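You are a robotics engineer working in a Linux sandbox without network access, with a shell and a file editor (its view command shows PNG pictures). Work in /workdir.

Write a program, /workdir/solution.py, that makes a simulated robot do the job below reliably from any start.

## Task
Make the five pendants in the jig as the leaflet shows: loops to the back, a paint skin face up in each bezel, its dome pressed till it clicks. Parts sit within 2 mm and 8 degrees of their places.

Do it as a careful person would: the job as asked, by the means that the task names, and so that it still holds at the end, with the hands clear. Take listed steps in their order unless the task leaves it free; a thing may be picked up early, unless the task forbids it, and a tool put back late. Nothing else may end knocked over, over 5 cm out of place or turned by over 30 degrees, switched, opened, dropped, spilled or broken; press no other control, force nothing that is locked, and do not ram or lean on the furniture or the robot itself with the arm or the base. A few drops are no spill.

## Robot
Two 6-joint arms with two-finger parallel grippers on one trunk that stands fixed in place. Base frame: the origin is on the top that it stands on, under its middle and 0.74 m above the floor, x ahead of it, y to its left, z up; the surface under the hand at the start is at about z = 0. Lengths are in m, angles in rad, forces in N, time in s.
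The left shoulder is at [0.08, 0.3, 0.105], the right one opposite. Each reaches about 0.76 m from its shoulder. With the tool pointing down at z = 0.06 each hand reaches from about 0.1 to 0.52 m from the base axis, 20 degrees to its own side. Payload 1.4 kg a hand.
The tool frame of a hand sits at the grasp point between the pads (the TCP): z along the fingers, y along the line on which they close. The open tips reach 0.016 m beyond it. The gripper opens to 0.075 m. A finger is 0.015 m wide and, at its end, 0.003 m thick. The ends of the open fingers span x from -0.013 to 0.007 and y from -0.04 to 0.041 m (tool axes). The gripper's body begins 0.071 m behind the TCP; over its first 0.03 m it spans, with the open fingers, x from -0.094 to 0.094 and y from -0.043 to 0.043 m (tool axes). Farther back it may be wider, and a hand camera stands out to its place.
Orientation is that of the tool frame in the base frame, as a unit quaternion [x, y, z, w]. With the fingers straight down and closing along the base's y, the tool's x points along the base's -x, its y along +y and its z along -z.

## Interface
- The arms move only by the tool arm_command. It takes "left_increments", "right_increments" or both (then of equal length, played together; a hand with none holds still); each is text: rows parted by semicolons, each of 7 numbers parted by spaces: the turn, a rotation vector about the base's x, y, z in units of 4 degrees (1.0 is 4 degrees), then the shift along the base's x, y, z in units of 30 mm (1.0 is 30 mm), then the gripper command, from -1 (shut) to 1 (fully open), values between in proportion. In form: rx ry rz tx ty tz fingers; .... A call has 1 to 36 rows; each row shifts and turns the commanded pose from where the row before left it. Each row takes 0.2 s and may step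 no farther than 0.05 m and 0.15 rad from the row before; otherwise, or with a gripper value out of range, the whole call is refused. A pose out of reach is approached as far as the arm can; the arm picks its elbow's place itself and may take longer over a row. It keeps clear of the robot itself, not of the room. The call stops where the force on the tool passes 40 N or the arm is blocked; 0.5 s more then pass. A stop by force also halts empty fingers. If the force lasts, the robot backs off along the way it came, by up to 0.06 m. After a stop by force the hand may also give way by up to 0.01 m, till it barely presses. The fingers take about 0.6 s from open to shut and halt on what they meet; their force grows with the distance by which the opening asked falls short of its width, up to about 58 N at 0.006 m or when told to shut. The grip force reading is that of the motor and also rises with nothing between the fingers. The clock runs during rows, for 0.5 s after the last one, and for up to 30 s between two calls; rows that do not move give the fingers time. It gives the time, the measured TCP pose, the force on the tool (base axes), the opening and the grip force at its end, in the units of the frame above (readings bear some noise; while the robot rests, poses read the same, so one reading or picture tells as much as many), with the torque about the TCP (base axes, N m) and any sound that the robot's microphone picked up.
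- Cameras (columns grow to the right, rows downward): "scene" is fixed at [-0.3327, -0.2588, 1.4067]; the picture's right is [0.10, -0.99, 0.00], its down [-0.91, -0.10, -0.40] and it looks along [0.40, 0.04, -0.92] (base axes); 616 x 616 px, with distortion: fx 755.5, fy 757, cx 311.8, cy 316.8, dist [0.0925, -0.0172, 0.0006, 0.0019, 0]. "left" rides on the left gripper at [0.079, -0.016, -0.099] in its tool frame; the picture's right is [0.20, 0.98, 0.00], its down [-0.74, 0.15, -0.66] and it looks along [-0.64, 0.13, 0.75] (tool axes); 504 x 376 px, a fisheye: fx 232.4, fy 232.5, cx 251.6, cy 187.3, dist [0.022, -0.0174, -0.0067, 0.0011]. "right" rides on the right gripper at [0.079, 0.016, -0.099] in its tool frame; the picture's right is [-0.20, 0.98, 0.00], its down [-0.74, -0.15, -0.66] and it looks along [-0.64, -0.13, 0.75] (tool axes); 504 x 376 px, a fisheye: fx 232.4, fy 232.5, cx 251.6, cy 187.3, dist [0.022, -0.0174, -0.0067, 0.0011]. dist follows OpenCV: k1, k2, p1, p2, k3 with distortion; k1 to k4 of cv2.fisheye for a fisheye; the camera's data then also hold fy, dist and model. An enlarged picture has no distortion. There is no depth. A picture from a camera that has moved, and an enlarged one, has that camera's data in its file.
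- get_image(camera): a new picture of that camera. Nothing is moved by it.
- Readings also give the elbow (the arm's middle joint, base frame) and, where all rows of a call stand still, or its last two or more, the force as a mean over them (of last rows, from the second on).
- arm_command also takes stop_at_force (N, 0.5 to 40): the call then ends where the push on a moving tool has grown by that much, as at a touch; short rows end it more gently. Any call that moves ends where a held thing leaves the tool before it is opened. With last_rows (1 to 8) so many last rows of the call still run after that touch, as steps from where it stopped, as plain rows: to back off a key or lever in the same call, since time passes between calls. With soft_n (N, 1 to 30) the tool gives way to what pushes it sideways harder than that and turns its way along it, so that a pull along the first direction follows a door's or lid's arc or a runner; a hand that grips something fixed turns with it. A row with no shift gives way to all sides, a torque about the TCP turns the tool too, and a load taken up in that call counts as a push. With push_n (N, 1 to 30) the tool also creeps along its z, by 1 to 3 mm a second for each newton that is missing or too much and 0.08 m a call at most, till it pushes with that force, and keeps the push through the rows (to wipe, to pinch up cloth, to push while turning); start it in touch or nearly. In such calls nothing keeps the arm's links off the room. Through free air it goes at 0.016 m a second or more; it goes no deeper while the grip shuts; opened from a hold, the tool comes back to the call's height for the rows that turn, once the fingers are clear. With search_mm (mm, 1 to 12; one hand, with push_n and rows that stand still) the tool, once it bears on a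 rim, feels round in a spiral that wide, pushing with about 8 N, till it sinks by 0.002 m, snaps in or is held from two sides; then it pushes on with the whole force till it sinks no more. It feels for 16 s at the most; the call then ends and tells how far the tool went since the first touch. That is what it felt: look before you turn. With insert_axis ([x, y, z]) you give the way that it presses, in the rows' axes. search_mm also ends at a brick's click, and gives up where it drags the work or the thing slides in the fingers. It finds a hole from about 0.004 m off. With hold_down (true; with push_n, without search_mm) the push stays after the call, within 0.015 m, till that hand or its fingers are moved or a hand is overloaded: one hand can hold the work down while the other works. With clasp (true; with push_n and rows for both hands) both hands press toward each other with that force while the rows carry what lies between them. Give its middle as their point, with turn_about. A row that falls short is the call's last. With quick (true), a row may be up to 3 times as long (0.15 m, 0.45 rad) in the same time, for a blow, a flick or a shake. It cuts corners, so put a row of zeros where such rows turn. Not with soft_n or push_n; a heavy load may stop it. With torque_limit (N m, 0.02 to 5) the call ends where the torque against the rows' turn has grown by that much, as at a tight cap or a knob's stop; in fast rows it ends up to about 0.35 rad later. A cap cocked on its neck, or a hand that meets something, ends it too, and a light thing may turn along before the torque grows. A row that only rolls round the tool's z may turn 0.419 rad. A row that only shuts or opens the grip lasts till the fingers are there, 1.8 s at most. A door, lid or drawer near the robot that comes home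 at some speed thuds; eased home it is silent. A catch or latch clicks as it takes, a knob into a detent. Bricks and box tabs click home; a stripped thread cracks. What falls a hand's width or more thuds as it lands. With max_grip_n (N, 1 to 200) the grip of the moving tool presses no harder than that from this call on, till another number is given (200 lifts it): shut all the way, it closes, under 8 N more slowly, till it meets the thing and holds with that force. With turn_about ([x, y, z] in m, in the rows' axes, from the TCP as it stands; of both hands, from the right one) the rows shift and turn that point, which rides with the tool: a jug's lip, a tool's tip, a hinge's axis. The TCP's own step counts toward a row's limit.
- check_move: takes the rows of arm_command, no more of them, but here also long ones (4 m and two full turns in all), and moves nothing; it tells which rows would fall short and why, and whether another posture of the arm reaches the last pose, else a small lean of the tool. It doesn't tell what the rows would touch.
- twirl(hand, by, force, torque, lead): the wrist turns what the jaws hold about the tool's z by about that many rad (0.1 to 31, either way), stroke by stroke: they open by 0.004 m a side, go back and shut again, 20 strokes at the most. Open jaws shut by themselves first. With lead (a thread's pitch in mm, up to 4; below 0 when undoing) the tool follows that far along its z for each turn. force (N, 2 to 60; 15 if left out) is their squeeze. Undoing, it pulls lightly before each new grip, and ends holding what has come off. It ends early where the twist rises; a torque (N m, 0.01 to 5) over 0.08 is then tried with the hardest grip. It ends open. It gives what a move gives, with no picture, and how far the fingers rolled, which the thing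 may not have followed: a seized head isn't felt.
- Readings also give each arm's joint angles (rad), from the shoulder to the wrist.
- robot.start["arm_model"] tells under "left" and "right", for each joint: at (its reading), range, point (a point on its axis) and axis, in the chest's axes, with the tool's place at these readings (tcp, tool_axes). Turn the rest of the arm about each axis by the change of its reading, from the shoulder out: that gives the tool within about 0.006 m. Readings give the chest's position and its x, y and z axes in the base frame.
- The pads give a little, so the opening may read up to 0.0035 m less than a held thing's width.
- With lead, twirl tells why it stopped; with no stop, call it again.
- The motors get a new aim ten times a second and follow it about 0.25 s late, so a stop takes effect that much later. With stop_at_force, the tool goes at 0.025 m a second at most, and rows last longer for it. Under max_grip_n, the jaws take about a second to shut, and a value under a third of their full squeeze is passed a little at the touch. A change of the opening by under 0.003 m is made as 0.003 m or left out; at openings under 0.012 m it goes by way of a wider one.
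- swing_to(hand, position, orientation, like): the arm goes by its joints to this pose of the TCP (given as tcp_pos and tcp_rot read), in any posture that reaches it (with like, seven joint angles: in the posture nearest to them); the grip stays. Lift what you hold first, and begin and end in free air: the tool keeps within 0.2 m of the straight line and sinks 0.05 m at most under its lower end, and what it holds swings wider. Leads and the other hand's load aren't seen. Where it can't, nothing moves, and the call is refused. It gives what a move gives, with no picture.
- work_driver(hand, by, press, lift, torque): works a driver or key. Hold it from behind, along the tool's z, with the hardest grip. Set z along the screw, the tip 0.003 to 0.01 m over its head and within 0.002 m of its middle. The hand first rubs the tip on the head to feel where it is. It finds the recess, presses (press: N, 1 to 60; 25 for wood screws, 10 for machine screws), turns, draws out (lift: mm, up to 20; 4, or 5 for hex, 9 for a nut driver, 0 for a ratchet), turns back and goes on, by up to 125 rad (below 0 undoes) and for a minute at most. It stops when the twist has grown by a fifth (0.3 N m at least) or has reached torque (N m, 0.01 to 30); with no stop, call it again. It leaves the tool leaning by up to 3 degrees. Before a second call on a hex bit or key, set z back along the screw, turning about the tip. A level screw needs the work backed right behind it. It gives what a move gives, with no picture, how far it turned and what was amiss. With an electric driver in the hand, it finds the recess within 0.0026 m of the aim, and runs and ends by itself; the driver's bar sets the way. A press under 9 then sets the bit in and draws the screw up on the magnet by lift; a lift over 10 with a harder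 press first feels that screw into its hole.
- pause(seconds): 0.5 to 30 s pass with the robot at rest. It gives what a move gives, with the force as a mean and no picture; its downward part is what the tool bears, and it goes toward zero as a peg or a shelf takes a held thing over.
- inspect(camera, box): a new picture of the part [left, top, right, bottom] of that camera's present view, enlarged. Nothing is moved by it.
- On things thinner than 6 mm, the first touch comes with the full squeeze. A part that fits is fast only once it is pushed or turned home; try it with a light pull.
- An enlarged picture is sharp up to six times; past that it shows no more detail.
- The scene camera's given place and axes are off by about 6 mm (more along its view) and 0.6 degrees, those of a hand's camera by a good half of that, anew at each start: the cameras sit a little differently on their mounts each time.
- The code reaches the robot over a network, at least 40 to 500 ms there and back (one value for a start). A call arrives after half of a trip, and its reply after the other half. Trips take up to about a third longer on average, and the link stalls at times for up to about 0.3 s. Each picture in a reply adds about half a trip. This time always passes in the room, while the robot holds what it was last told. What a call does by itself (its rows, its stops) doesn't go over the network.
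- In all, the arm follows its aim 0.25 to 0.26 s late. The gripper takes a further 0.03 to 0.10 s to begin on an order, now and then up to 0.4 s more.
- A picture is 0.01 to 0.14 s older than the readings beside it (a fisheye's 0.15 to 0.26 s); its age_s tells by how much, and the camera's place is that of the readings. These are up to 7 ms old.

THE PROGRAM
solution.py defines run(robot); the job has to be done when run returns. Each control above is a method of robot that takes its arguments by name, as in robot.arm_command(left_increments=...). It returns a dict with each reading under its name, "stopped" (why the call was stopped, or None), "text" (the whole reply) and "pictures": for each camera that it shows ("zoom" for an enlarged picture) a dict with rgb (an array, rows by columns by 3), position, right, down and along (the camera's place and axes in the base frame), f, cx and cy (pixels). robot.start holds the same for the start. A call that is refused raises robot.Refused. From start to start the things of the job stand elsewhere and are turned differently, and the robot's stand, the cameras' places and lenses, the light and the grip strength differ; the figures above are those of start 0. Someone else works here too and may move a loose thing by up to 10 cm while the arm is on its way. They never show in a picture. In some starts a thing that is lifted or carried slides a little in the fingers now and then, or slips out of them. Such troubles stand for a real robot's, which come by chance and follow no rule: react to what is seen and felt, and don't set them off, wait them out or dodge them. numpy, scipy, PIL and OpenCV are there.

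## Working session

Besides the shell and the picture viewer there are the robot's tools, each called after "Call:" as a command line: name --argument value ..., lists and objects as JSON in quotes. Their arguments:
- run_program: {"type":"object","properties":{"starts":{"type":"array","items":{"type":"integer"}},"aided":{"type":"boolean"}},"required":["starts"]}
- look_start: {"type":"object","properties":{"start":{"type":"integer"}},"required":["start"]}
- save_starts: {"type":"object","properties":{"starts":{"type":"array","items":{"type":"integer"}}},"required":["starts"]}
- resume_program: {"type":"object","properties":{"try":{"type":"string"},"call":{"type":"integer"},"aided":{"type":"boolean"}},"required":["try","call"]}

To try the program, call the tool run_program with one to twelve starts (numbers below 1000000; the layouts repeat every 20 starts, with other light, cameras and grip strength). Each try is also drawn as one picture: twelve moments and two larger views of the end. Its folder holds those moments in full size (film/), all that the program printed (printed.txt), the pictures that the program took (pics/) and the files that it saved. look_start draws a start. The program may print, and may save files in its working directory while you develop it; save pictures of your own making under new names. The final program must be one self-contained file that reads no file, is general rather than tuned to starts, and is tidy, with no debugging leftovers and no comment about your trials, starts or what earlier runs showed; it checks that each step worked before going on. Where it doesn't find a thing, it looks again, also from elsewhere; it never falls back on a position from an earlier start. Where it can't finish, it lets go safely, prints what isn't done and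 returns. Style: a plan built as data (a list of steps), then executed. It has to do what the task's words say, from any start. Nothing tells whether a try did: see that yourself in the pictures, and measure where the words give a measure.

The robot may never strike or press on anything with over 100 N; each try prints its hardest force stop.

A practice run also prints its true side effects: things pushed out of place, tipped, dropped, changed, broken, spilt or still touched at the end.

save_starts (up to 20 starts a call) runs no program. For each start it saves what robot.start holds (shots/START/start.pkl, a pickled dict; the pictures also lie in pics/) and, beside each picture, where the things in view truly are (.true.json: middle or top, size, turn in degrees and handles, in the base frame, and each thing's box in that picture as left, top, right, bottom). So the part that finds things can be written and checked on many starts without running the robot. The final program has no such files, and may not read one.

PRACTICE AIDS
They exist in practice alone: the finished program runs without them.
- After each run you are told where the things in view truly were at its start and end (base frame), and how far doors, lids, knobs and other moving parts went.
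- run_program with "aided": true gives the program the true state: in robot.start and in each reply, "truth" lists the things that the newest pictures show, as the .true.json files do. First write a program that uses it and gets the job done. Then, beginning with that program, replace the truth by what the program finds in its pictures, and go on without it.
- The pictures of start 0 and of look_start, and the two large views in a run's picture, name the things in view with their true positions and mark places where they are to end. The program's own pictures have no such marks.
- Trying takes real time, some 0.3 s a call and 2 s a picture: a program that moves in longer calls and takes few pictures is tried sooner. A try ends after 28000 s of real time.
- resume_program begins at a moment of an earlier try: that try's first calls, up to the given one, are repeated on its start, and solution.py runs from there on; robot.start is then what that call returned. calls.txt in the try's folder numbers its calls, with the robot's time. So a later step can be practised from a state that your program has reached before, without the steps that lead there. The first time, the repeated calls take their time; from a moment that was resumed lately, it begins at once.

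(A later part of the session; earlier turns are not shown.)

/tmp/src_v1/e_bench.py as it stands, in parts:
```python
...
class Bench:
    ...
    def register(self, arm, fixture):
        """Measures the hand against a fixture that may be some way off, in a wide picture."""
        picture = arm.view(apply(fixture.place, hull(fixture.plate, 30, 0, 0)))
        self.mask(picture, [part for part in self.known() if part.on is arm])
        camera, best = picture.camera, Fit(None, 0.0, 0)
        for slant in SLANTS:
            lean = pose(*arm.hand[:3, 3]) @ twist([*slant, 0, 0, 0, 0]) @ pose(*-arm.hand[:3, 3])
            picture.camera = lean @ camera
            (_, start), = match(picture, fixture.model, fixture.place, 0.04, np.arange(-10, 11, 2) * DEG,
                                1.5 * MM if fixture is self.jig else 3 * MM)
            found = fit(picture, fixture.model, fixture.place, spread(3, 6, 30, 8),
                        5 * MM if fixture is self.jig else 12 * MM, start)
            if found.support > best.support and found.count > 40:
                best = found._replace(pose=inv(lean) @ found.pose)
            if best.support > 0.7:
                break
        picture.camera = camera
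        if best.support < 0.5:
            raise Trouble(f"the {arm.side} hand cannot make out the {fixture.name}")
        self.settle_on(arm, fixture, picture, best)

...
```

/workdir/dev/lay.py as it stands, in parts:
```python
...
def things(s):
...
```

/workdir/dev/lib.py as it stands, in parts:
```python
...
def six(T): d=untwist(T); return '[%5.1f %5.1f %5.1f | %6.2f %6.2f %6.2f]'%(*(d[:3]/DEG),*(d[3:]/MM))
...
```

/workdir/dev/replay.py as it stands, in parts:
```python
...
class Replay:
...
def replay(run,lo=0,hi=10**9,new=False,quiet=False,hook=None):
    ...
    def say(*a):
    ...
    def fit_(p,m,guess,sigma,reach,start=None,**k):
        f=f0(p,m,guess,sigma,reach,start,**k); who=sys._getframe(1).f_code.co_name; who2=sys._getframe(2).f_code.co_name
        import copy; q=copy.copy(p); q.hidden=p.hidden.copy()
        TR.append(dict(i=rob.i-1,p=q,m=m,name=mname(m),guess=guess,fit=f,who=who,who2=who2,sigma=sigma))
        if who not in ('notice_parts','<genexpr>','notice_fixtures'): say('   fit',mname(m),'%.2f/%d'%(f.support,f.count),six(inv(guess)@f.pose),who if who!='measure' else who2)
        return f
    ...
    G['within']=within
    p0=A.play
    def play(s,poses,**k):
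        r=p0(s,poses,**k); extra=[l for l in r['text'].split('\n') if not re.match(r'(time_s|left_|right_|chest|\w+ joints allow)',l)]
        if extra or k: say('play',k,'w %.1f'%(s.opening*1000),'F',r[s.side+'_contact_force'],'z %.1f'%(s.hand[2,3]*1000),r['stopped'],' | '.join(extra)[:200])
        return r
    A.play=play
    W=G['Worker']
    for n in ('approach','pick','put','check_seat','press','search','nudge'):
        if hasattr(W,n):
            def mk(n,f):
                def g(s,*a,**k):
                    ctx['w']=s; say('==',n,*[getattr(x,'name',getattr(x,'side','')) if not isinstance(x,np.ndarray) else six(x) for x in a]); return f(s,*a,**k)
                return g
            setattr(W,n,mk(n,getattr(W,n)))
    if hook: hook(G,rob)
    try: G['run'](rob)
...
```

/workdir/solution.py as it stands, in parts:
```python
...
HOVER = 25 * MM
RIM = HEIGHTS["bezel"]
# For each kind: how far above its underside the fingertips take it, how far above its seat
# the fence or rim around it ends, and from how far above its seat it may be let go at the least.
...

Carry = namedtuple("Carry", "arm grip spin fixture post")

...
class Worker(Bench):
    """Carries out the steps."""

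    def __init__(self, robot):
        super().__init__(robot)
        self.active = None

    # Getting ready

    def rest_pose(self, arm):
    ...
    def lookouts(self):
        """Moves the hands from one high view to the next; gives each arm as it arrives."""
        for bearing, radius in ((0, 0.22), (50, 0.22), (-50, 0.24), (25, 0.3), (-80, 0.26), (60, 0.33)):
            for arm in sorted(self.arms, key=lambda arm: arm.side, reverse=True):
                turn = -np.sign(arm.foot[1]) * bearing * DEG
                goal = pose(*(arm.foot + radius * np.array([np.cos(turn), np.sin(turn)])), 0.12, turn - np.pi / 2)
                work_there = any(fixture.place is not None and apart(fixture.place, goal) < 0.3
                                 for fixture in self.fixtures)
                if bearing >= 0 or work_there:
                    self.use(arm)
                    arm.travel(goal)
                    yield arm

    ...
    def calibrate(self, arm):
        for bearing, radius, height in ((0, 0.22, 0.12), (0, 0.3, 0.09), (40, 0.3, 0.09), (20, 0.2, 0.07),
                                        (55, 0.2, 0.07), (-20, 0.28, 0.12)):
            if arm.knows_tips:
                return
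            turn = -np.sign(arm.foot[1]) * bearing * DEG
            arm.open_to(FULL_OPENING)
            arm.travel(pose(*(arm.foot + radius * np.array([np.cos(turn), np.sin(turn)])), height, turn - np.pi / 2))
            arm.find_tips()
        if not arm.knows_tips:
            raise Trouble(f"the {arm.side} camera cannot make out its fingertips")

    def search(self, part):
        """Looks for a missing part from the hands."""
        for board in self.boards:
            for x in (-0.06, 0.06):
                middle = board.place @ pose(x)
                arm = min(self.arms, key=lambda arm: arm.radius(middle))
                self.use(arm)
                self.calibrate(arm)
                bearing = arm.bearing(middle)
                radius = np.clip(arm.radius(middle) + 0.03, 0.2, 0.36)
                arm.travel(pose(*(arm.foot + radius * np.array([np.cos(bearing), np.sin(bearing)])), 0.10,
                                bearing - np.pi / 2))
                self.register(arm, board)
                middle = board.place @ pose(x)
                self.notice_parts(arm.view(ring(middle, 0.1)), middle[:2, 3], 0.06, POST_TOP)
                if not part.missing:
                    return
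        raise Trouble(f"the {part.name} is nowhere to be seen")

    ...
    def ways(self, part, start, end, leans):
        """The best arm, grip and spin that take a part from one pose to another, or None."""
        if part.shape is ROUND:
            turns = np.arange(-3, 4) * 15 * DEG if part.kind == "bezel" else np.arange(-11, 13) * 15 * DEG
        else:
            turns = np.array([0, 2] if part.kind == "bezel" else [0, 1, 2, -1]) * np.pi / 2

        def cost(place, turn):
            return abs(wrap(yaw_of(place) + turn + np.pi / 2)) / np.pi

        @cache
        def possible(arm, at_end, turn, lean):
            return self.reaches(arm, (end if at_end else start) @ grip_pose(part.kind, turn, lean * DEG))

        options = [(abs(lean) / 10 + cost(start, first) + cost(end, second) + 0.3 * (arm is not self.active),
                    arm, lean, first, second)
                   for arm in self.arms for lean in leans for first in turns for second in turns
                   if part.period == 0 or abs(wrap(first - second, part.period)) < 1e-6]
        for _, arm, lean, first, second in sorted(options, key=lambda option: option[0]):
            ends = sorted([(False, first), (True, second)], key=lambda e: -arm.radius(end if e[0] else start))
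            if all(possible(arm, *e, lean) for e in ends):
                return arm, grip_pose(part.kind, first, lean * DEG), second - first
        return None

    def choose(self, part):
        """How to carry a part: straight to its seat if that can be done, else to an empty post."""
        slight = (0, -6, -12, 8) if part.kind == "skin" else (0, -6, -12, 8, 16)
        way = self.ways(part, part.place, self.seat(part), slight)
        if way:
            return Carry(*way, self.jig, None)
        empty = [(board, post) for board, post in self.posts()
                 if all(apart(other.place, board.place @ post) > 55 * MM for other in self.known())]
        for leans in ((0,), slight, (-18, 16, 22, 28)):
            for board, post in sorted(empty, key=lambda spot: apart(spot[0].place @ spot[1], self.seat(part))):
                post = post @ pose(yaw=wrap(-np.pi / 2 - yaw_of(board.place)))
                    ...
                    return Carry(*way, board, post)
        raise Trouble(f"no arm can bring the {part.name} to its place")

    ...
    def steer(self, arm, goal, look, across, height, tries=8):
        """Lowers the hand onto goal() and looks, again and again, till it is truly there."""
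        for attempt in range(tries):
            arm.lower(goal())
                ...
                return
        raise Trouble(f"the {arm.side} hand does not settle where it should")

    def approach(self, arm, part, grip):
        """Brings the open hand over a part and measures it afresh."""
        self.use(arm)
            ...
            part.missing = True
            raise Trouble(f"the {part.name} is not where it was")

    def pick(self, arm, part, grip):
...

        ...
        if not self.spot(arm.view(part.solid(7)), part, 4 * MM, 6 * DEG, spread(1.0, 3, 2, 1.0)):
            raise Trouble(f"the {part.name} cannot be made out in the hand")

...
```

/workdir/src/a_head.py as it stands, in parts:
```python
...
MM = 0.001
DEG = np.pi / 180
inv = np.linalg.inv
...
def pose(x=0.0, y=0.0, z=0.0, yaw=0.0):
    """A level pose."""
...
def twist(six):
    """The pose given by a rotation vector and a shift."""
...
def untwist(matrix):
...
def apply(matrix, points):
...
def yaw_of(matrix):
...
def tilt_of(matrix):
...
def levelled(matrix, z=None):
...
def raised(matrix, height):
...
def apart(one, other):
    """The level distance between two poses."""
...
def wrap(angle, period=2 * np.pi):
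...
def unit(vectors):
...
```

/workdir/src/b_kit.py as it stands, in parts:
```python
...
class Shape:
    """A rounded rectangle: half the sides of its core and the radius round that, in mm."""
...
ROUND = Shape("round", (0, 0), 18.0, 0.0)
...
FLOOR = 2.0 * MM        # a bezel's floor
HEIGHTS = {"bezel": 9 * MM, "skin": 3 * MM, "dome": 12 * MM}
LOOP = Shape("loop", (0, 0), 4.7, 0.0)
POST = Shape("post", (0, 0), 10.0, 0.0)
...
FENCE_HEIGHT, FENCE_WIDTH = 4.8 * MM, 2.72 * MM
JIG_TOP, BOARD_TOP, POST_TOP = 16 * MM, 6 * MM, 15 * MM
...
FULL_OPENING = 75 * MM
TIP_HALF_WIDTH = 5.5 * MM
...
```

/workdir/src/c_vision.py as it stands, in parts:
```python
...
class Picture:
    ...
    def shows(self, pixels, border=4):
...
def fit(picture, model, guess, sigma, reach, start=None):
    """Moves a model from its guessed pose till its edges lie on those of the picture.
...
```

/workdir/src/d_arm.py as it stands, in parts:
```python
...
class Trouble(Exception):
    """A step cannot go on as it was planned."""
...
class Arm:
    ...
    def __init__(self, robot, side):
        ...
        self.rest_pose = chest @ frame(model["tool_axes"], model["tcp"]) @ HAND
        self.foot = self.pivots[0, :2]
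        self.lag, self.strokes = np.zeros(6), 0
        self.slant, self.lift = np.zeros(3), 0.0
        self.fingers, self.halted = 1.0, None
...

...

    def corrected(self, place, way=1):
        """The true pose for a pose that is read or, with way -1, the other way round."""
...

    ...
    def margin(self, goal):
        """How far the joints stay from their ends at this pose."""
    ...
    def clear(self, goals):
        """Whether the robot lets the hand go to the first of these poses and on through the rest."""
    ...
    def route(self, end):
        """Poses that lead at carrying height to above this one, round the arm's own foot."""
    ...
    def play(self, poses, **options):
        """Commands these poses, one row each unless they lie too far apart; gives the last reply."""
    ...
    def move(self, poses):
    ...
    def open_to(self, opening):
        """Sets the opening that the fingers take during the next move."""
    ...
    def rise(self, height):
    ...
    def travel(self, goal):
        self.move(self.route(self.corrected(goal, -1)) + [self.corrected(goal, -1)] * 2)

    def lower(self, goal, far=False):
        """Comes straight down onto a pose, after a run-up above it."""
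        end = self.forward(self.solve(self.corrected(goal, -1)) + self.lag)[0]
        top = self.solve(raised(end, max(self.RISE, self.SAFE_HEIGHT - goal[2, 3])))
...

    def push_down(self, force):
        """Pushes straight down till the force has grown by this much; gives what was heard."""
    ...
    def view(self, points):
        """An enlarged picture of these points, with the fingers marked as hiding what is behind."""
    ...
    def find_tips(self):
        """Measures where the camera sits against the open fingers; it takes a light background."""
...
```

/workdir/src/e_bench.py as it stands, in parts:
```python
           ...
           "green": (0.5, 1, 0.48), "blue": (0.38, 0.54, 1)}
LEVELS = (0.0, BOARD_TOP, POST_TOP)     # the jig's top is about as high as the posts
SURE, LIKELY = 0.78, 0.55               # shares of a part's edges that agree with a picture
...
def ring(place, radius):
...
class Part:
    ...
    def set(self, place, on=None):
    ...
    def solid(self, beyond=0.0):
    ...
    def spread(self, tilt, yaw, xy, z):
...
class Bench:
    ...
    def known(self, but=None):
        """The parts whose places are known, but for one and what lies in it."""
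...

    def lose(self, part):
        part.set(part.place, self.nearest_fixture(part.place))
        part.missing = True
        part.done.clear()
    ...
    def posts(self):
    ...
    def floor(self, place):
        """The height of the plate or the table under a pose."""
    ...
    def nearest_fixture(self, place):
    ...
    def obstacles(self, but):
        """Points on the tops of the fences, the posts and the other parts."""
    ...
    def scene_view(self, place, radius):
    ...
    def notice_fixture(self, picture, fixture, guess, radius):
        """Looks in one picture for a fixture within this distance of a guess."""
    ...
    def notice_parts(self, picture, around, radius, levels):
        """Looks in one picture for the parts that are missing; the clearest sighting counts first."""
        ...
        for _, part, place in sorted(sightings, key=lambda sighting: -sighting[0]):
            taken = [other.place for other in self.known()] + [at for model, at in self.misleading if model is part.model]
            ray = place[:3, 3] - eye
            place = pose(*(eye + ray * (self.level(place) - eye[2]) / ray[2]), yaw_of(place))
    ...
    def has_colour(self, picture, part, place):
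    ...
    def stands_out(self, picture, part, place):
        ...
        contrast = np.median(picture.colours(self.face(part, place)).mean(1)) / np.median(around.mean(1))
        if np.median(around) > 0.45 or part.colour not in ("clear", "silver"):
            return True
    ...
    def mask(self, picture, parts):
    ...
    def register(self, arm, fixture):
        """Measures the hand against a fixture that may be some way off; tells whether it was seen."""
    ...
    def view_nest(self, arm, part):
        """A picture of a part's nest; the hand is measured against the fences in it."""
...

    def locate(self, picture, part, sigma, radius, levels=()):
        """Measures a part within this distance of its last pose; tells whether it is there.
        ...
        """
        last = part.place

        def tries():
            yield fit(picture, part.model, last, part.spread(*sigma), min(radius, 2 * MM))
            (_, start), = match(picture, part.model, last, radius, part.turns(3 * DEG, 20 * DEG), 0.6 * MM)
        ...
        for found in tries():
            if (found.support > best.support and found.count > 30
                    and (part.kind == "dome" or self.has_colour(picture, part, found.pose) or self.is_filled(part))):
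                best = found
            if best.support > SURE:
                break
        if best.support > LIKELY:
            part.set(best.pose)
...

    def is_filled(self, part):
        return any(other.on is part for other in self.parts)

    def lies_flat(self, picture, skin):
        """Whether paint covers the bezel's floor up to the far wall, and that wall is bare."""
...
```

```bash
cd /workdir && python3 - <<'E'
s=open('src/e_bench.py').read()
s=s.replace("def locate(self, picture, part, sigma, radius, levels=()):","def locate(self, picture, part, sigma, radius, levels=(), sure=SURE):")
s=s.replace('''            if (found.support > best.support and found.count > 30
                    and (part.kind == "dome" or self.has_colour(picture, part, found.pose) or self.is_filled(part))):
                best = found
            if best.support > SURE:
                break
''','''            if (found.support > best.support + 0.04 and found.count > 30
                    and (not shows_colour or self.has_colour(picture, part, found.pose))):
                best = found
            if best.support > sure:
                break
''')
s=s.replace('''        last = part.place

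        def tries''','''        last = part.place
        shows_colour = part.kind != "dome" and not part.done and not self.contents(part)

        def tries''')
s=s.replace('''    def is_filled(self, part):
        return any(other.on is part for other in self.parts)

''','')
s=s.replace('''    def lose(self, part):
        part.set(part.place, self.nearest_fixture(part.place))
''','''    def contents(self, part):
        return [other for other in self.parts if other.on is part]

    def held(self):
        return next((part for part in self.parts if part.on in self.arms), None)

    def lose(self, part):
        part.set(part.place, self.nearest_fixture(part.place))
''')
s=s.replace('''            taken = [other.place for other in self.known()] + [at for model, at in self.misleading if model is part.model]
''','''            taken = [at for model, at in self.misleading if model is part.model]
            taken += [other.place for other in self.known() if other.kind == part.kind or part.colour in COLOURLESS]
''').replace('''part.colour not in ("clear", "silver"):''','part.colour not in COLOURLESS:').replace("LEVELS = (0.0,",'COLOURLESS = ("silver", "clear")\nLEVELS = (0.0,')
open('src/e_bench.py','w').write(s)

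s=open('src/d_arm.py').read()
s=s.replace('''    def lower(self, goal, far=False):
        """Comes straight down onto a pose, after a run-up above it."""
''','''    def lower(self, goal):
        """Comes straight down onto a pose, after a run-up above it."""
        far = apart(self.hand, goal) > 25 * MM or abs(yaw_of(inv(self.hand) @ goal)) > 20 * DEG
''')
s=s.replace('''    def corrected(self''','''    def station(self, bearing, radius, z):
        """The pose of a hand that points straight away from the arm's foot."""
        return pose(*(self.foot + radius * np.array([np.cos(bearing), np.sin(bearing)])), z, bearing - np.pi / 2)

    def corrected(self''')
s=s.replace('''        self.foot = self.pivots[0, :2]
''','''        self.foot = self.pivots[0, :2]
        self.inward = -np.sign(self.foot[1])        # the sense of a bearing toward the other arm
''')
s=s.replace('''        self.move(self.route(self.corrected(goal, -1)) + [self.corrected(goal, -1)] * 2)
''','''        goal = self.corrected(goal, -1)
        self.move(self.route(goal) + [goal] * 2)
        self.strokes = 0
''')
open('src/d_arm.py','w').write(s)
E
cat > src/f_work.py <<'E'


# ------------------------------------------------------------------ getting about

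HOVER = 25 * MM


def leaning(degrees):
    """A lean of the hand about the line on which it closes; above zero its body goes away from the camera."""
    return twist([-degrees * DEG, 0, 0, 0, 0, 0])


def within(hand, goal, across, height):
    """Whether the hand is at a goal; the limits also hold for the rim of a part between its fingers."""
    miss = untwist(inv(goal) @ hand)
    shift = (hand - goal)[:3, 3]
    return (np.linalg.norm(shift[:2]) < across and abs(miss[2]) * 20 * MM < across
            and abs(shift[2]) < height and np.linalg.norm(miss[:2]) * 20 * MM < height)


class Scout(Bench):
    """Moves the arms, one at a time, and finds things."""

    def __init__(self, robot):
        super().__init__(robot)
        self.away = set(self.arms)      # the arms that are not parked
        self.reach = {}

    def park(self, arm):
        if arm in self.away:
            arm.open_to(FULL_OPENING)
            arm.travel(arm.station(0, 0.22, 0.12))
            self.away.remove(arm)

    def make_room(self, arm):
        for other in self.arms:
            if other is not arm:
                self.park(other)

    def use(self, arm):
        """Gets an arm ready for work: the other one is parked, and its camera knows the fingertips."""
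        self.make_room(arm)
        self.away.add(arm)
        for bearing, radius, z in ((0, 0.22, 0.12), (0, 0.3, 0.09), (40, 0.3, 0.09), (20, 0.2, 0.07),
                                   (55, 0.2, 0.07), (-20, 0.28, 0.12), (60, 0.3, 0.14)):
            if not arm.knows_tips:
                arm.open_to(FULL_OPENING)
                arm.travel(arm.station(arm.inward * bearing * DEG, radius, z))
                arm.find_tips()
        if not arm.knows_tips:
            raise Trouble(f"the {arm.side} camera cannot make out its fingertips")

    def reaches(self, arm, hand):
        """Whether an arm can work at a pose; near its foot or the mast, the robot itself is asked."""
        if arm.radius(hand) > 0.6 or arm.margin(hand) < 0.09 or arm.margin(raised(hand, HOVER)) < 0.05:
            return False
        if arm.radius(hand) > 0.2 and np.linalg.norm(hand[:2, 3]) > 0.2:
            return True
        key = (arm, *np.round(hand[:3, :3].ravel() * 50), *np.round(hand[:3, 3] / (2 * MM)))
        if key not in self.reach:
            self.make_room(arm)
            inward = pose(*(5 * MM * unit(arm.foot - hand[:2, 3])), -3 * MM) @ hand
            self.reach[key] = arm.clear([raised(hand, HOVER + arm.RISE)]
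                                        + [inward @ pose(yaw=turn * DEG) for turn in (4, -4)])
        return self.reach[key]

    def steer(self, arm, goal, look, across, height):
        """Lowers the hand onto goal() and looks, again and again, till it is truly there."""
        for attempt in range(9):
            arm.lower(goal())
            look()
            slack = 1 + 0.15 * max(attempt - 2, 0)
            if within(arm.hand, goal(), slack * across, slack * height):
                return
        raise Trouble(f"the {arm.side} hand does not settle where it should")

    def lookouts(self):
        """Moves the hands from one high view to the next; gives each arm as it arrives."""
        for bearing, radius in ((0, 0.22), (50, 0.22), (-50, 0.24), (25, 0.3), (-80, 0.26), (60, 0.33)):
            for arm in self.arms[::-1]:
                goal = arm.station(arm.inward * bearing * DEG, radius, 0.12)
                work_there = any(fixture.place is not None and apart(fixture.place, goal) < 0.3
                                 for fixture in self.fixtures)
                if bearing >= 0 or work_there:
                    self.make_room(arm)
                    self.away.add(arm)
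                    arm.travel(goal)
                    yield arm

    def survey(self):
        """Finds the jig, the boards and such parts as the scene camera shows."""
        def unseen():
            return [fixture for fixture in self.fixtures if fixture.place is None]

        def notice(picture, x, y):
            for fixture in unseen():
                self.notice_fixture(picture, fixture, pose(x, y, 0, -np.pi / 2), 0.2)

        self.make_room(None)
        lookouts = self.lookouts()
        while unseen():
            for y in (-0.42, -0.14, 0.14, 0.42):
                if unseen():
                    notice(self.scene_view(pose(0.23, y), 0.33), 0.23, y)
            if unseen():
                arm = next(lookouts, None)
                if arm is None:
                    raise Trouble(f"the {unseen()[0].name} is nowhere to be seen")
                notice(arm.view(ring(levelled(arm.hand, 0), 0.3)), *arm.hand[:2, 3])
        for board in self.boards:
            self.notice_parts(self.scene_view(board.place, 0.17), board.place, 0.13, [POST_TOP])

    def hand_view(self, spot):
        """A picture of a spot from the hand that is nearer to it."""
        arm = min(self.arms, key=lambda arm: arm.radius(spot))
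        self.use(arm)
        arm.open_to(FULL_OPENING)
        arm.travel(arm.station(np.clip(arm.bearing(spot), -1.4, 1.4), np.clip(arm.radius(spot) + 0.03, 0.2, 0.35), 0.1))
        place = spot.copy()
        fixture = self.nearest_fixture(spot)
        if fixture.distance(spot) < 40 * MM:
            self.register(arm, fixture)
        return arm.view(ring(levelled(place, 0), 0.12))

    def search(self, part):
        """Looks for a missing part: where it is likely and then all over, from the scene and from the hands."""
        self.make_room(None)
        for board in self.boards:
            self.notice_fixture(self.scene_view(board.place, 0.28), board, board.place, 0.12)
        likely = [part.place] if part.on else [board.place @ pose(x) for board in self.boards for x in (-0.07, 0.07)]
        ys = [fixture.place[1, 3] for fixture in self.fixtures]
        all_over = sorted((pose(x, y) for x in (0.13, 0.3) for y in np.arange(min(ys) - 0.15, max(ys) + 0.24, 0.17)),
                          key=lambda spot: min(apart(spot, place) for place in likely))
        for spots, by_hand in ((likely, False), (likely, True), (all_over, False), (all_over, True)):
            for spot in spots:
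                if by_hand:
                    self.notice_parts(self.hand_view(spot), spot, 0.09, [POST_TOP, BOARD_TOP / 2])
                else:
                    self.make_room(None)
                    self.notice_parts(self.scene_view(spot, 0.16), spot, 0.11, [BOARD_TOP])
                if not part.missing:
                    return
        self.misleading.clear()
        raise Trouble(f"the {part.name} is nowhere to be seen")


# ------------------------------------------------------------------ handling the parts

# For each kind, in metres.  tips, highest: how far above its underside the fingertips take it, as a rule
# and at the most.  barrier: how far above its seat the fence or rim round it ends.  drop: how far above
# its seat it is let go at the least.  across: how well it has to be centred for that.
Handling = namedtuple("Handling", "tips highest barrier drop across")
HANDLING = {"bezel": Handling(4.5 * MM, 7.0 * MM, FENCE_HEIGHT, 1.2 * MM, 0.7 * MM),
            "skin": Handling(0.6 * MM, 1.7 * MM, RIM - FLOOR, 1.0 * MM, 0.6 * MM),
            "dome": Handling(4.0 * MM, 5.5 * MM, RIM - FLOOR - HEIGHTS["skin"], 3.8 * MM, 0.6 * MM)}
SPARE = 7 * MM      # between an open finger and the part

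# How a part is carried: the hand's pose in the part's frame, the part's turn against where it is
# to rest, and that resting place: a post of a board or, where post is None, its seat.
Carry = namedtuple("Carry", "arm grip spin fixture post")


def tip_corners(hand, opening):
    return apply(hand, [(x * opening / 2, y * TIP_HALF_WIDTH, 0) for x in (-1, 1) for y in (-1, 1)])


class Worker(Scout):
    """Carries out the steps."""

    def __init__(self, robot):
        super().__init__(robot)
        self.carry = None
        self.width = 0.0        # of the part in the hand

    # Choosing how to carry

    def grip_on(self, part, place, turn, lean):
        """The grip on a part that keeps the fingers off what stands round it, or None."""
        handling, width = HANDLING[part.kind], part.width(turn)
        grip = pose(z=handling.tips, yaw=turn) @ leaning(lean)
        x, y, z = apply(inv(place @ grip), self.obstacles(part)).T
        above = np.maximum(z, 0)
        in_the_way = ((np.abs(x) > width / 2 - 2 * MM) & (np.abs(x) < width / 2 + SPARE + 5 * MM + 0.2 * above)
                      & (y > -7.5 * MM) & (y < 7.5 * MM + 0.87 * above))
        lift = max([0, *(z[in_the_way] + 0.8 * MM)]
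                   + [self.floor(pose(*corner)) - corner[2] - 1.0 * MM
                      for corner in tip_corners(place @ grip, width + 2 * SPARE)])
        return raised(grip, lift) if handling.tips + lift <= handling.highest else None

    def way(self, part, start, end, leans):
        """The best arm, grip and spin that take a part from one pose to another, or None."""
        if part.shape is not ROUND:
            turns = np.array([0, 180] if part.kind == "bezel" else [0, 90, 180, -90]) * DEG
        elif part.kind == "bezel":      # the fingers keep off the loop
            turns = np.add.outer([0, 180], np.arange(-45, 46, 15)).ravel() * DEG
        else:
            turns = np.arange(0, 360, 15) * DEG

        def cost(place, turn):
            return abs(wrap(yaw_of(place) + turn + np.pi / 2)) / np.pi

        @cache
        def grip(turn, lean):
            return self.grip_on(part, start, turn, lean)

        @cache
        def possible(arm, at_end, turn, lean):
            hand = (end if at_end else start) @ pose(z=HANDLING[part.kind].tips, yaw=turn) @ leaning(lean)
            return self.reaches(arm, hand)

        options = [(abs(lean) / 10 + cost(start, first) + cost(end, second) + 0.3 * (arm not in self.away)
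                    + 0.3 * abs(np.sin(second)) * (part.kind == "bezel"), arm, lean, first, second)
                   for arm, lean, first, second in product(self.arms, leans, turns, turns)
                   if part.period == 0 or abs(wrap(first - second, part.period)) < 1e-6]
        for _, arm, lean, first, second in sorted(options, key=lambda option: option[0]):
            ends = [(False, first), (True, second)][::1 if arm.radius(start) > arm.radius(end) else -1]
            if grip(first, lean) is not None and all(possible(arm, *at, lean) for at in ends):
                return arm, grip(first, lean), second - first
        return None

    def choose(self, part):
        """How to carry a part: straight to its seat if that can be done, else to an empty post."""
        slight = (0, -6, -12, 8) if part.kind == "skin" else (0, -6, -12, 8, 16)
        seat = self.seat(part)
        if way := self.way(part, part.place, seat, slight):
            return Carry(*way, self.jig, None)
        empty = [(board, post) for board, post in self.posts()
                 if all(apart(other.place, board.place @ post) > 55 * MM for other in self.known())]
        empty.sort(key=lambda spot: apart(spot[0].place @ spot[1], seat))
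        for leans, turn, (board, post) in product(((0,), slight, (-18, 16, 22, 28)), (0, 75, -75), empty):
            post = post @ pose(yaw=turn * DEG - np.pi / 2 - yaw_of(board.place))
            if self.way(part, board.place @ post, seat, slight):
                if way := self.way(part, part.place, board.place @ post, leans):
                    return Carry(*way, board, post)
        raise Trouble(f"no arm can bring the {part.name} to its place")

    def stance(self, place, turns):
        """An arm that can work at a pose with one of these turns, and the hand's pose against it."""
        for lean, arm, turn in product((0, -6, -12, 8), sorted(self.arms, key=lambda arm: arm not in self.away), turns):
            hand = pose(yaw=turn * DEG) @ leaning(lean)
            if self.reaches(arm, place @ hand):
                self.use(arm)
                return arm, hand
        raise Trouble("no arm reaches the nest")

    # Picking

    def sight(self, arm, part, sigma, radius, levels=()):
        """Measures a part that lies under the hand."""
        picture = arm.view(part.solid(radius / MM + 3))
        self.mask(picture, [other for other in self.contents(part) if other.kind == "dome"])
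        if not self.locate(picture, part, sigma, radius, levels):
            self.misleading.append((part.model, part.place))
            self.lose(part)
            raise Trouble(f"the {part.name} is not where it was")

    def approach(self, arm, part, grip):
        """Brings the open hand over a part and measures it afresh."""
        self.use(arm)
        arm.open_to(part.width(yaw_of(grip)) + 2 * SPARE)
        goal = part.place @ grip
        arm.lower(raised(goal, max(HOVER, arm.SAFE_HEIGHT - goal[2, 3])))
        fixture = self.nearest_fixture(part.place)
        if fixture.distance(part.place) < 40 * MM:
            self.register(arm, fixture)
        self.sight(arm, part, (1, 10, 10, 1.5), 24 * MM, LEVELS)

    def pick(self, arm, part, grip):
        def look():
            self.sight(arm, part, (0.7, 3, 3, 1.5), 5 * MM)

        self.width = part.width(yaw_of(grip))
        arm.open_to(self.width + 2 * SPARE)
        above = max(other.solid()[:, 2].max() for other in [part, *self.contents(part)]) + 4 * MM
        above -= (part.place @ grip)[2, 3]
        self.steer(arm, lambda: raised(part.place @ grip, above), look, 3 * MM, 3 * MM)
        self.steer(arm, lambda: part.place @ grip, look, 1.2 * MM, 0.9 * MM)
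        arm.grip()
        part.set(part.place, arm)
        part.local[0, 3] = 0
        part.done.clear()
        arm.rise(HOVER + 5 * MM)
        self.check_grip(arm, part)
        if not self.locate(arm.view(part.solid(8)), part, (1.5, 3, 1.5, 0.8), 5 * MM):
            raise Trouble(f"the {part.name} cannot be made out in the hand")

    def fetch(self, part):
        """Finds a part and picks it up in a grip that suits where it goes next."""
        if part.missing:
            self.search(part)
        self.carry = self.choose(part)
        for _ in range(3):
            tried = self.carry
            self.approach(tried.arm, part, tried.grip)
            self.carry = self.choose(part)
            if self.carry.arm is tried.arm and abs(yaw_of(inv(tried.arm.hand) @ part.place @ self.carry.grip)) < 20 * DEG:
                return self.pick(tried.arm, part, self.carry.grip)
        raise Trouble(f"no grip suits the {part.name}")

    def check_grip(self, arm, part):
        if arm.opening < self.width - 8 * MM:
            self.lose(part)
            raise Trouble(f"the {part.name} has slipped out of the hand")

    def follow(self, picture, part):
        """Measures a held part again if it has slid in the fingers."""
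        if (fit(picture, part.model, part.place, spread(0.1, 0.1, 0.1, 0.05), 0.4 * MM).support < 0.68
                and not self.locate(picture, part, (3, 3, 2, 1), 7 * MM, sure=0.68)):
            raise Trouble(f"the {part.name} cannot be made out in the hand")

    # Placing

    def look_at_nest(self, arm, part):
        """Measures the hand against the nest and against the bezel in it; gives the picture."""
        picture = self.view_nest(arm, part)
        bezel, bare = self.bezel(part), picture.hidden.copy()
        if part is not bezel:
            self.mask(picture, [other for other in self.known(bezel) + self.contents(bezel)
                                if other.on is not bezel or other.kind == "dome"])
            if not self.locate(picture, bezel, (0.2, 1, 0.5, 0.1), 3 * MM, sure=LIKELY):
                raise Trouble(f"the {bezel.name} cannot be made out in its nest")
            picture.hidden = bare
        return picture

    def put(self, part):
        """Carries the held part to its seat or post and lets go of it there."""
        arm, _, spin, fixture, post = self.carry
        handling = HANDLING[part.kind]
        barrier, least = (handling.barrier, handling.drop) if post is None else (0, 1.2 * MM)

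        def rest():
            return (self.seat(part) if post is None else fixture.place @ post) @ pose(yaw=spin)

        def goal(height=None):
            if height is None:
                height = max(least, barrier + 0.8 * MM - tip_corners(inv(part.local), self.width)[:, 2].min())
            return raised(rest(), height) @ inv(part.local)

        def look(widely=False):
            self.check_grip(arm, part)
            if widely or post is not None:
                self.follow(arm.view(part.solid(8)), part)
                if not self.register(arm, fixture):
                    raise Trouble(f"the {arm.side} hand cannot make out the {fixture.name}")
            else:
                self.follow(self.look_at_nest(arm, part), part)
            if tilt_of(goal()) > 35 * DEG or arm.margin(goal()) < 0.03:
                raise Trouble(f"the {part.name} sits too far askew in the hand")

        arm.lower(goal(barrier + 20 * MM))
        look(widely=True)
        self.steer(arm, lambda: goal(barrier + 6 * MM), look, 1.5 * MM, 2.5 * MM)
        self.steer(arm, goal, look, handling.across if post is None else 1.5 * MM, 0.9 * MM)
        part.set(rest(), fixture)
        self.let_go(arm)

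    def let_go(self, arm):
        arm.grip(arm.opening + 12 * MM)
        arm.rise(HOVER)

    def set_aside(self, part):
        """Lays the held part down on a free spot of the table."""
        arm = part.on
        spots = [arm.station(bearing * DEG, radius, 0) for bearing in range(-85, 86, 5)
                 for radius in (0.2, 0.23, 0.26, 0.29, 0.32, 0.35)]
        free = [spot for spot in spots
                if spot[0, 3] < self.jig.place[0, 3] + 0.08 and np.linalg.norm(spot[:2, 3]) > 0.2
                and all(apart(other.place, spot) > 70 * MM for other in self.known(part))]
        spot = max(free, key=lambda spot: min(self.nearest_fixture(spot).distance(spot), 45 * MM)
                   - 0.01 * apart(spot, self.jig.place))
        low = apply(inv(arm.hand), part.solid())[:, 2].min()
        for height in (10 * MM, 1 * MM):
            arm.lower(raised(spot, height - min(low, 0)))
        part.set(levelled(part.place, 0), self.nearest_fixture(spot))
        self.bezel(part).done.clear()
        self.let_go(arm)

    # Checking and mending

    def visit(self, part):
        """Brings an open hand over a part's nest; gives its arm."""
        place = levelled(self.seat(self.bezel(part))) @ pose(z=RIM)
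        arm, hand = self.stance(place, (0, 30, -30))
        arm.open_to(55 * MM)
        arm.lower(raised(place @ hand, HOVER))
        if not self.register(arm, self.jig):
            raise Trouble(f"the {arm.side} hand cannot make out the jig")
        return arm

    def is_seated(self, arm, part, slack=1.0):
        """Looks whether a part lies in its seat, and notes where it is."""
        picture = self.look_at_nest(arm, part)
        bezel, seat = self.bezel(part), self.seat(part)
        if part.kind == "skin" and self.lies_flat(picture, part):
            part.set(seat, bezel)
            part.missing = False
            return True
        self.mask(picture, [other for other in self.contents(part) if other.kind == "dome"])
        part.set(levelled(part.place, seat[2, 3] + (2 * MM if part.kind == "dome" else 0)), self.jig)
        part.missing = not self.locate(picture, part, (3, 3, 2, 1.5), 20 * MM, [JIG_TOP + RIM], sure=0.7)
        miss = inv(seat) @ part.place
        turn = abs(wrap(yaw_of(miss), part.period)) if part.period else 0
        across, turned, aslant, high = SEATED[part.kind]
        if (part.missing or part.kind == "skin" or np.linalg.norm(miss[:2, 3]) > min(slack * across, 2.2 * MM)
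                or turn > slack * turned or tilt_of(miss) > aslant or miss[2, 3] > high):
            return False
        part.set(part.place if part is not bezel else levelled(part.place), self.jig if part is bezel else bezel)
        return True

    def tuck(self, part, turns):
        """Closes the fingers on a part just above its bezel's rim, so that an edge resting there slips in."""
        def rim():
            return self.bezel(part).place @ pose(z=RIM + 1.4 * MM)

        arm, hand = self.stance(rim(), turns)
        width = part.width(yaw_of(hand))
        arm.open_to(width + 22 * MM)
        arm.lower(raised(rim() @ hand, HOVER))
        self.register(arm, self.jig)
        for height, across, up in ((14 * MM, 3 * MM, 3 * MM), (0, 0.7 * MM, 0.6 * MM)):
            self.steer(arm, lambda: raised(rim() @ hand, height), lambda: self.look_at_nest(arm, part), across, up)
        arm.grip(width + 0.5 * MM)
        self.let_go(arm)
        return arm

    def settles(self, arm, part, slack):
        """Whether a part that was let go at its nest is seated, if need be after tucking it in."""
        if self.is_seated(arm, part, slack):
            return True
        for turns in ((0,), (90, -90)):
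            if part.kind == "bezel" or (not part.missing and apart(part.place, self.seat(part)) > 8 * MM):
                break
            if self.is_seated(self.tuck(part, turns), part, slack):
                return True
        return False

    # The steps

    def seat_part(self, part, attempt):
        """Brings a part into its seat, by way of a post if need be."""
        slack = 1 + 0.15 * attempt
        if part.on is not None and part is not self.held() and apart(part.place, self.seat(part)) < 30 * MM:
            if self.settles(self.visit(part), part, slack):
                return
        for _ in range(3):
            if part is not self.held():
                self.fetch(part)
            self.put(part)
            if self.carry.post is None and self.settles(self.carry.arm, part, slack):
                return
            if self.carry.post is None:
                break
        raise Trouble(f"the {part.name} did not come to rest in its seat")

    def press(self, dome, attempt):
        """Presses a dome with the shut fingertips till it clicks."""
        def top():
            return levelled(self.seat(dome)) @ pose(z=HEIGHTS["dome"] + 7 * MM)

        if attempt:
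            self.tuck(dome, (0,) if attempt % 2 else (90, -90))
        arm, hand = self.stance(top(), (0, 30, -30))
        arm.grip()
        arm.lower(raised(top() @ hand, 12 * MM))
        self.look_at_nest(arm, dome)
        self.steer(arm, lambda: top() @ hand, lambda: self.look_at_nest(arm, dome), 1.2 * MM, 2.5 * MM)
        heard = arm.push_down(36 if attempt else 28)
        arm.rise(HOVER)
        if not re.search("snap|click", heard):
            raise Trouble(f"the {dome.name} did not click")

    def check(self, bezel, attempt):
        """Looks whether a finished pendant still sits well in its nest."""
        if not self.is_seated(self.visit(bezel), bezel, 1.2 + 0.15 * attempt):
            bezel.done.clear()
            raise Trouble(f"the {bezel.name} has shifted in its nest")


# How far from its seat a part may lie: across, turned, aslant and too high.
SEATED = {"bezel": (1.2 * MM, 4 * DEG, 4 * DEG, 1.8 * MM),
          "skin": (0, 0, 0, 0),
          "dome": (1.7 * MM, 4 * DEG, 8 * DEG, 5 * MM)}
E
cat > src/g_plan.py <<'E'


# ------------------------------------------------------------------ the plan

Step = namedtuple("Step", "stage action part")
ACTIONS = {"seat": Worker.seat_part, "press": Worker.press, "check": Worker.check}
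STAGES = (("bezel", ["seat"]), ("skin", ["seat"]), ("dome", ["seat", "press"]), ("bezel", ["check"]))
ATTEMPTS = 7


def make_plan(worker):
    """The leaflet's steps.  Within a stage the parts nearest to the jig go first, which frees their posts."""
    def distance(part):
        return np.inf if part.missing else apart(part.place, worker.jig.place)

    return [Step(stage, action, part)
            for stage, (kind, actions) in enumerate(STAGES)
            for part in sorted((part for part in worker.parts if part.kind == kind), key=distance)
            for action in actions]


def undone(plan):
    return [step for step in plan if step.action not in step.part.done]


def next_step(plan, attempts, held):
    """Of the earliest stage, the step for the part in the hand or else the one tried least; None at the end."""
    first = {}
    for step in undone(plan):
        first.setdefault(step.part.pendant, step)
    ready = [step for step in first.values() if attempts[step] < ATTEMPTS]
    return min(ready, key=lambda step: (step.stage, step.part is not held, attempts[step]), default=None)


def execute(worker, plan):
    attempts, failures_in_hand = Counter(), 0
    while step := next_step(plan, attempts, worker.held()):
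        try:
            if worker.held() and (worker.held() is not step.part or failures_in_hand > 1):
                worker.set_aside(worker.held())
            ACTIONS[step.action](worker, step.part, attempts[step])
            step.part.done.add(step.action)
        except Trouble as trouble:
            print(f"To {step.action} the {step.part.name}: {trouble}.")
            worker.back_off()
        attempts[step] += 1
        failures_in_hand = failures_in_hand + 1 if worker.held() else 0


def run(robot):
    worker = Worker(robot)
    try:
        worker.survey()
    except Trouble as trouble:
        print(f"No pendant is made: {trouble}.")
        return
    plan = make_plan(worker)
    execute(worker, plan)
    worker.clear_away()
    for step in undone(plan):
        print(f"Not done: {step.action} the {step.part.name}.")
E
python3 - <<'E'
s=open('/workdir/src/f_work.py').read()
s=s.replace('''    # The steps
''','''    def back_off(self):
        """Takes the hands straight up out of the work."""
        for arm in self.away:
            arm.play([raised(arm.aim, max(arm.CARRY_HEIGHT - arm.hand[2, 3], 0))] * 3)

    def clear_away(self):
        """Puts down what is still held and parks the hands."""
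        try:
            if self.held():
                self.set_aside(self.held())
            self.make_room(None)
        except Trouble as trouble:
            print(f"The hands are not parked: {trouble}.")

    # The steps
''')
open('/workdir/src/f_work.py','w').write(s)
s=open('/workdir/src/b_kit.py').read()
s=s.replace('''LOOP = Shape("loop"''','''RIM = HEIGHTS["bezel"]
LOOP = Shape("loop"''',1)
open('/workdir/src/b_kit.py','w').write(s)
s=open('/workdir/dev/replay.py').read()
s=s.replace("""for n in ('approach','pick','put','check_seat','press','search','nudge'):""","""for n in ('approach','pick','put','is_seated','search','tuck','set_aside','visit'):""")
s=s.replace("""who=sys._getframe(1).f_code.co_name; who2=sys._getframe(2).f_code.co_name""","""who=sys._getframe(1).f_code.co_name; who2=sys._getframe(2).f_code.co_name
        if who=='tries': who='measure'; who2=sys._getframe(3).f_code.co_name""").replace("'notice_fixtures'","'notice_fixture'")
s=s.replace("""return f(s,*a,**k)
                return g""","""r=f(s,*a,**k)
                    if n=='is_seated': say('   ->',r,six(inv(s.seat(a[1]))@a[1].place))
                    return r
                return g""").replace("if not isinstance(x,np.ndarray) else six(x) for x in a]); r=","if not isinstance(x,np.ndarray) else six(x) for x in a]); r=")
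open('/workdir/dev/replay.py','w').write(s)
E
python3 dev/build.py; cat dev/t2.py
```

```text
1601 lines
from lib import *
from lay import things
class Fake:
    def __init__(s,n): s.start=pickle.load(open(f'/workdir/shots/{n}/start.pkl','rb'))
    def inspect(s,camera,box):
        p=s.start['pictures'][camera]; k=616/(box[2]-box[0]); K=np.array([[p['f'],0,p['cx']],[0,p.get('fy',p['f']),p['cy']],[0,0,1]])
        N=np.array([[p['f']*k,0,(p['cx']-box[0])*k],[0,p['f']*k,(p['cy']-box[1])*k],[0,0,1]])
        m=cv2.initUndistortRectifyMap(K,np.array(p['dist']),None,N,(616,616),cv2.CV_32FC1)
        return {'pictures':{'zoom':dict(p,rgb=cv2.remap(p['rgb'],*m,cv2.INTER_CUBIC),f=N[0,0],cx=N[0,2],cy=N[1,2])}}
if __name__=='__main__':
  os.chdir('/workdir'); out={}
  for n in range(20):
    b=Bench(Fake(n)); t=time.time()
    for y in (-.42,-.14,.14,.42):
        if all(f.place is not None for f in b.fixtures): break
        b.notice_fixtures(b.scene_view(.23,y,.33),(.23,y),.2)
    t1=time.time(); fx=[f for f in b.fixtures if f.place is not None]; b.fixtures=fx
    for f in b.boards:
        if f.place is not None: b.notice_parts(b.scene_view(*f.place[:2,3],.17),f.place[:2,3],.13,POST_TOP)
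    T=things(n); bad=[]
    for p in b.known():
        d=min([np.linalg.norm(np.array(t['centre'][:2])-p.place[:2,3]) for t in T if t['name'].startswith(p.shape.name) and t['name'].endswith(p.kind)],default=1)
        if d>.03: bad.append(p.name)
    out[n]=b.jig.place
    print(n,' '.join('%s(%.3f %.3f %.0f)'%(f.name[0],*f.place[:2,3],yaw_of(f.place)/DEG+90) for f in fx),len(b.known()),'bad',bad,'%.1f %.1f'%(t1-t,time.time()-t1))
```

Call:
run_program --starts '[7,3]'

```text
start 7: the program ran to its end; ended at 2223 s after 1220 calls; force stops 1, the hardest at 42 N; side effects: none; picture: runs/016_start7/film.png
truly, at the start (base frame, m): round bezel middle [0.193, -0.091, 0.02], turned -68.0 degrees; round paint skin middle [0.277, -0.469, 0.016], turned -116.0 degrees; oval bezel middle [0.143, 0.112, 0.02], turned -82.0 degrees; oval paint skin middle [0.227, 0.061, 0.016], turned -81.0 degrees; round bezel middle [0.265, -0.073, 0.02], turned -72.0 degrees; round paint skin middle [0.21, 0.129, 0.016], turned -76.0 degrees; square bezel middle [0.176, -0.023, 0.02], turned -69.0 degrees; square paint skin middle [0.258, -0.536, 0.016], turned -101.0 degrees; square bezel middle [0.16, 0.044, 0.02], turned -88.0 degrees; square paint skin middle [0.244, -0.006, 0.016], turned -66.0 degrees; round glass dome middle [0.187, -0.516, 0.021], turned -114.0 degrees; oval glass dome middle [0.239, -0.604, 0.021], turned -110.0 degrees; round glass dome middle [0.149, -0.651, 0.021], turned -106.0 degrees; square glass dome middle [0.206, -0.449, 0.021], turned -102.0 degrees; square glass dome middle [0.168, -0.583, 0.021], turned -98.0 degrees; leaflet middle [0.492, -0.397, 0.133], turned -94.0 degrees
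truly, at the end (base frame, m): round bezel middle [0.235, -0.216, 0.021], turned -91.0 degrees; round paint skin middle [0.231, -0.217, 0.019], turned -116.0 degrees; oval bezel middle [0.235, -0.28, 0.021], turned -90.0 degrees; oval paint skin middle [0.23, -0.28, 0.019], turned -91.0 degrees; round bezel middle [0.228, -0.345, 0.021], turned 109.0 degrees; round paint skin middle [0.232, -0.344, 0.019], turned 108.0 degrees; square bezel middle [0.297, -0.246, 0.021], turned -90.0 degrees; square paint skin middle [0.293, -0.246, 0.019], turned -91.0 degrees; square bezel middle [0.297, -0.314, 0.021], turned -90.0 degrees; square paint skin middle [0.293, -0.314, 0.019], turned -89.0 degrees; round glass dome middle [0.231, -0.344, 0.027], turned 112.0 degrees; oval glass dome middle [0.23, -0.28, 0.027], turned -89.0 degrees; round glass dome middle [0.231, -0.216, 0.027], turned -107.0 degrees; square glass dome middle [0.206, -0.449, 0.021], turned -102.0 degrees; square glass dome middle [0.168, -0.583, 0.021], turned -98.0 degrees; leaflet middle [0.492, -0.397, 0.133], turned -94.0 degrees
To seat the orange square skin: the orange square skin did not come to rest in its seat.
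To seat the blue round skin: the blue round skin did not come to rest in its seat.
To seat the orange square skin: no arm can bring the orange square skin to its place.
To seat the blue round skin: no arm can bring the blue round skin to its place.
To seat the orange square skin: no arm can bring the orange square skin to its place.
To seat the blue round skin: no arm can bring the blue round skin to its place.
To seat the orange square skin: no arm can bring the orange square skin to its place.
To seat the orange square skin: no arm can bring the orange square skin to its place.
To seat the orange square skin: no arm can bring the orange square skin to its place.
To seat the orange square skin: no arm can bring the orange square skin to its place.
To seat the clear square dome: the clear square dome is not where it was.
To seat the clear square dome: no arm can bring the clear square dome to its place.
To seat the clear square dome: no arm can bring the clear square dome to its place.
To seat the clear square dome: no arm can bring the clear square dome to its place.
To seat the clear square dome: no arm can bring the clear square dome to its place.
To seat the clear square dome: no arm can bring the clear square dome to its place.
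To seat the clear square dome: no arm can bring the clear square dome to its place.
To check the silver round bezel: the silver round bezel has shifted in its nest.
To seat the silver round bezel: the silver round bezel did not come to rest in its seat.
To seat the silver round bezel: no arm can bring the silver round bezel to its place.
To seat the silver round bezel: the right hand does not settle where it should.
To seat the silver round bezel: the right arm was halted: stopped in row 20 (right hand): the force on the tool passed its limit at 42 N (the readings are from after the stop); the commanded pose is now the measured one.
To seat the silver round bezel: the silver round bezel has slipped out of the hand.
To seat the silver round bezel: the silver round bezel is not where it was.
Not done: seat the silver round bezel.
Not done: seat the orange square skin.
Not done: seat the clear square dome.
Not done: press the clear square dome.
Not done: seat the clear square dome.
Not done: press the clear square dome.
Not done: check the silver square bezel.
Not done: check the gold square bezel.
Not done: check the silver round bezel.

start 3: the program ran to its end; ended at 2328 s after 1129 calls; force stops 0; side effects: none; picture: runs/016_start3/film.png
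truly, at the start (base frame, m): round bezel middle [0.185, 0.155, 0.02], turned -85.0 degrees; round paint skin middle [0.274, -0.234, 0.016], turned -103.0 degrees; oval bezel middle [0.194, 0.364, 0.02], turned -99.0 degrees; oval paint skin middle [0.261, 0.291, 0.016], turned -98.0 degrees; round bezel middle [0.259, 0.152, 0.02], turned -89.0 degrees; round paint skin middle [0.264, 0.361, 0.016], turned -93.0 degrees; square bezel middle [0.188, 0.225, 0.02], turned -86.0 degrees; square paint skin middle [0.271, -0.304, 0.016], turned -88.0 degrees; square bezel middle [0.191, 0.294, 0.02], turned -105.0 degrees; square paint skin middle [0.258, 0.222, 0.016], turned -83.0 degrees; round glass dome middle [0.197, -0.301, 0.021], turned -101.0 degrees; oval glass dome middle [0.267, -0.374, 0.021], turned -97.0 degrees; round glass dome middle [0.19, -0.44, 0.021], turned -93.0 degrees; square glass dome middle [0.2, -0.231, 0.021], turned -89.0 degrees; square glass dome middle [0.194, -0.37, 0.021], turned -85.0 degrees; dome board middle [0.232, -0.337, 0.008], turned -93.0 degrees
truly, at the end (base frame, m): round bezel middle [0.234, 0.034, 0.021], turned -90.0 degrees; round paint skin middle [0.23, 0.034, 0.019], turned -101.0 degrees; oval bezel middle [0.234, -0.03, 0.021], turned -91.0 degrees; oval paint skin middle [0.231, -0.03, 0.019], turned -90.0 degrees; round bezel middle [0.235, -0.093, 0.021], turned -79.0 degrees; round paint skin middle [0.23, -0.095, 0.019], turned -74.0 degrees; square bezel middle [0.297, 0.004, 0.021], turned -95.0 degrees; square paint skin middle [0.293, 0.004, 0.019], turned -95.0 degrees; square bezel middle [0.297, -0.064, 0.021], turned -90.0 degrees; square paint skin middle [0.293, -0.065, 0.019], turned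 -89.0 degrees; round glass dome middle [0.23, 0.034, 0.027], turned -87.0 degrees; oval glass dome middle [0.23, -0.03, 0.027], turned -88.0 degrees; round glass dome middle [0.231, -0.094, 0.027], turned -99.0 degrees; square glass dome middle [0.393, -0.002, 0.006], turned -113.0 degrees; square glass dome middle [0.293, -0.064, 0.027], turned 0.0 degrees; dome board middle [0.232, -0.337, 0.008], turned -93.0 degrees
To seat the orange square skin: the orange square skin did not come to rest in its seat.
To seat the orange square skin: no arm can bring the orange square skin to its place.
To seat the orange square skin: no arm can bring the orange square skin to its place.
To seat the orange square skin: no arm can bring the orange square skin to its place.
To seat the orange square skin: no arm can bring the orange square skin to its place.
To seat the clear square dome: the right hand does not settle where it should.
To press the clear square dome: the clear square dome did not click.
To seat the clear square dome: the clear square dome is not where it was.
To press the clear square dome: the clear square dome did not click.
To press the clear square dome: the clear square dome did not click.
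To press the clear square dome: the clear square dome did not click.
To press the clear square dome: the clear square dome did not click.
To press the clear square dome: the clear square dome did not click.
To press the clear square dome: the clear square dome did not click.
To check the copper oval bezel: the copper oval bezel has shifted in its nest.
Not done: press the clear square dome.
Not done: check the silver square bezel.
```

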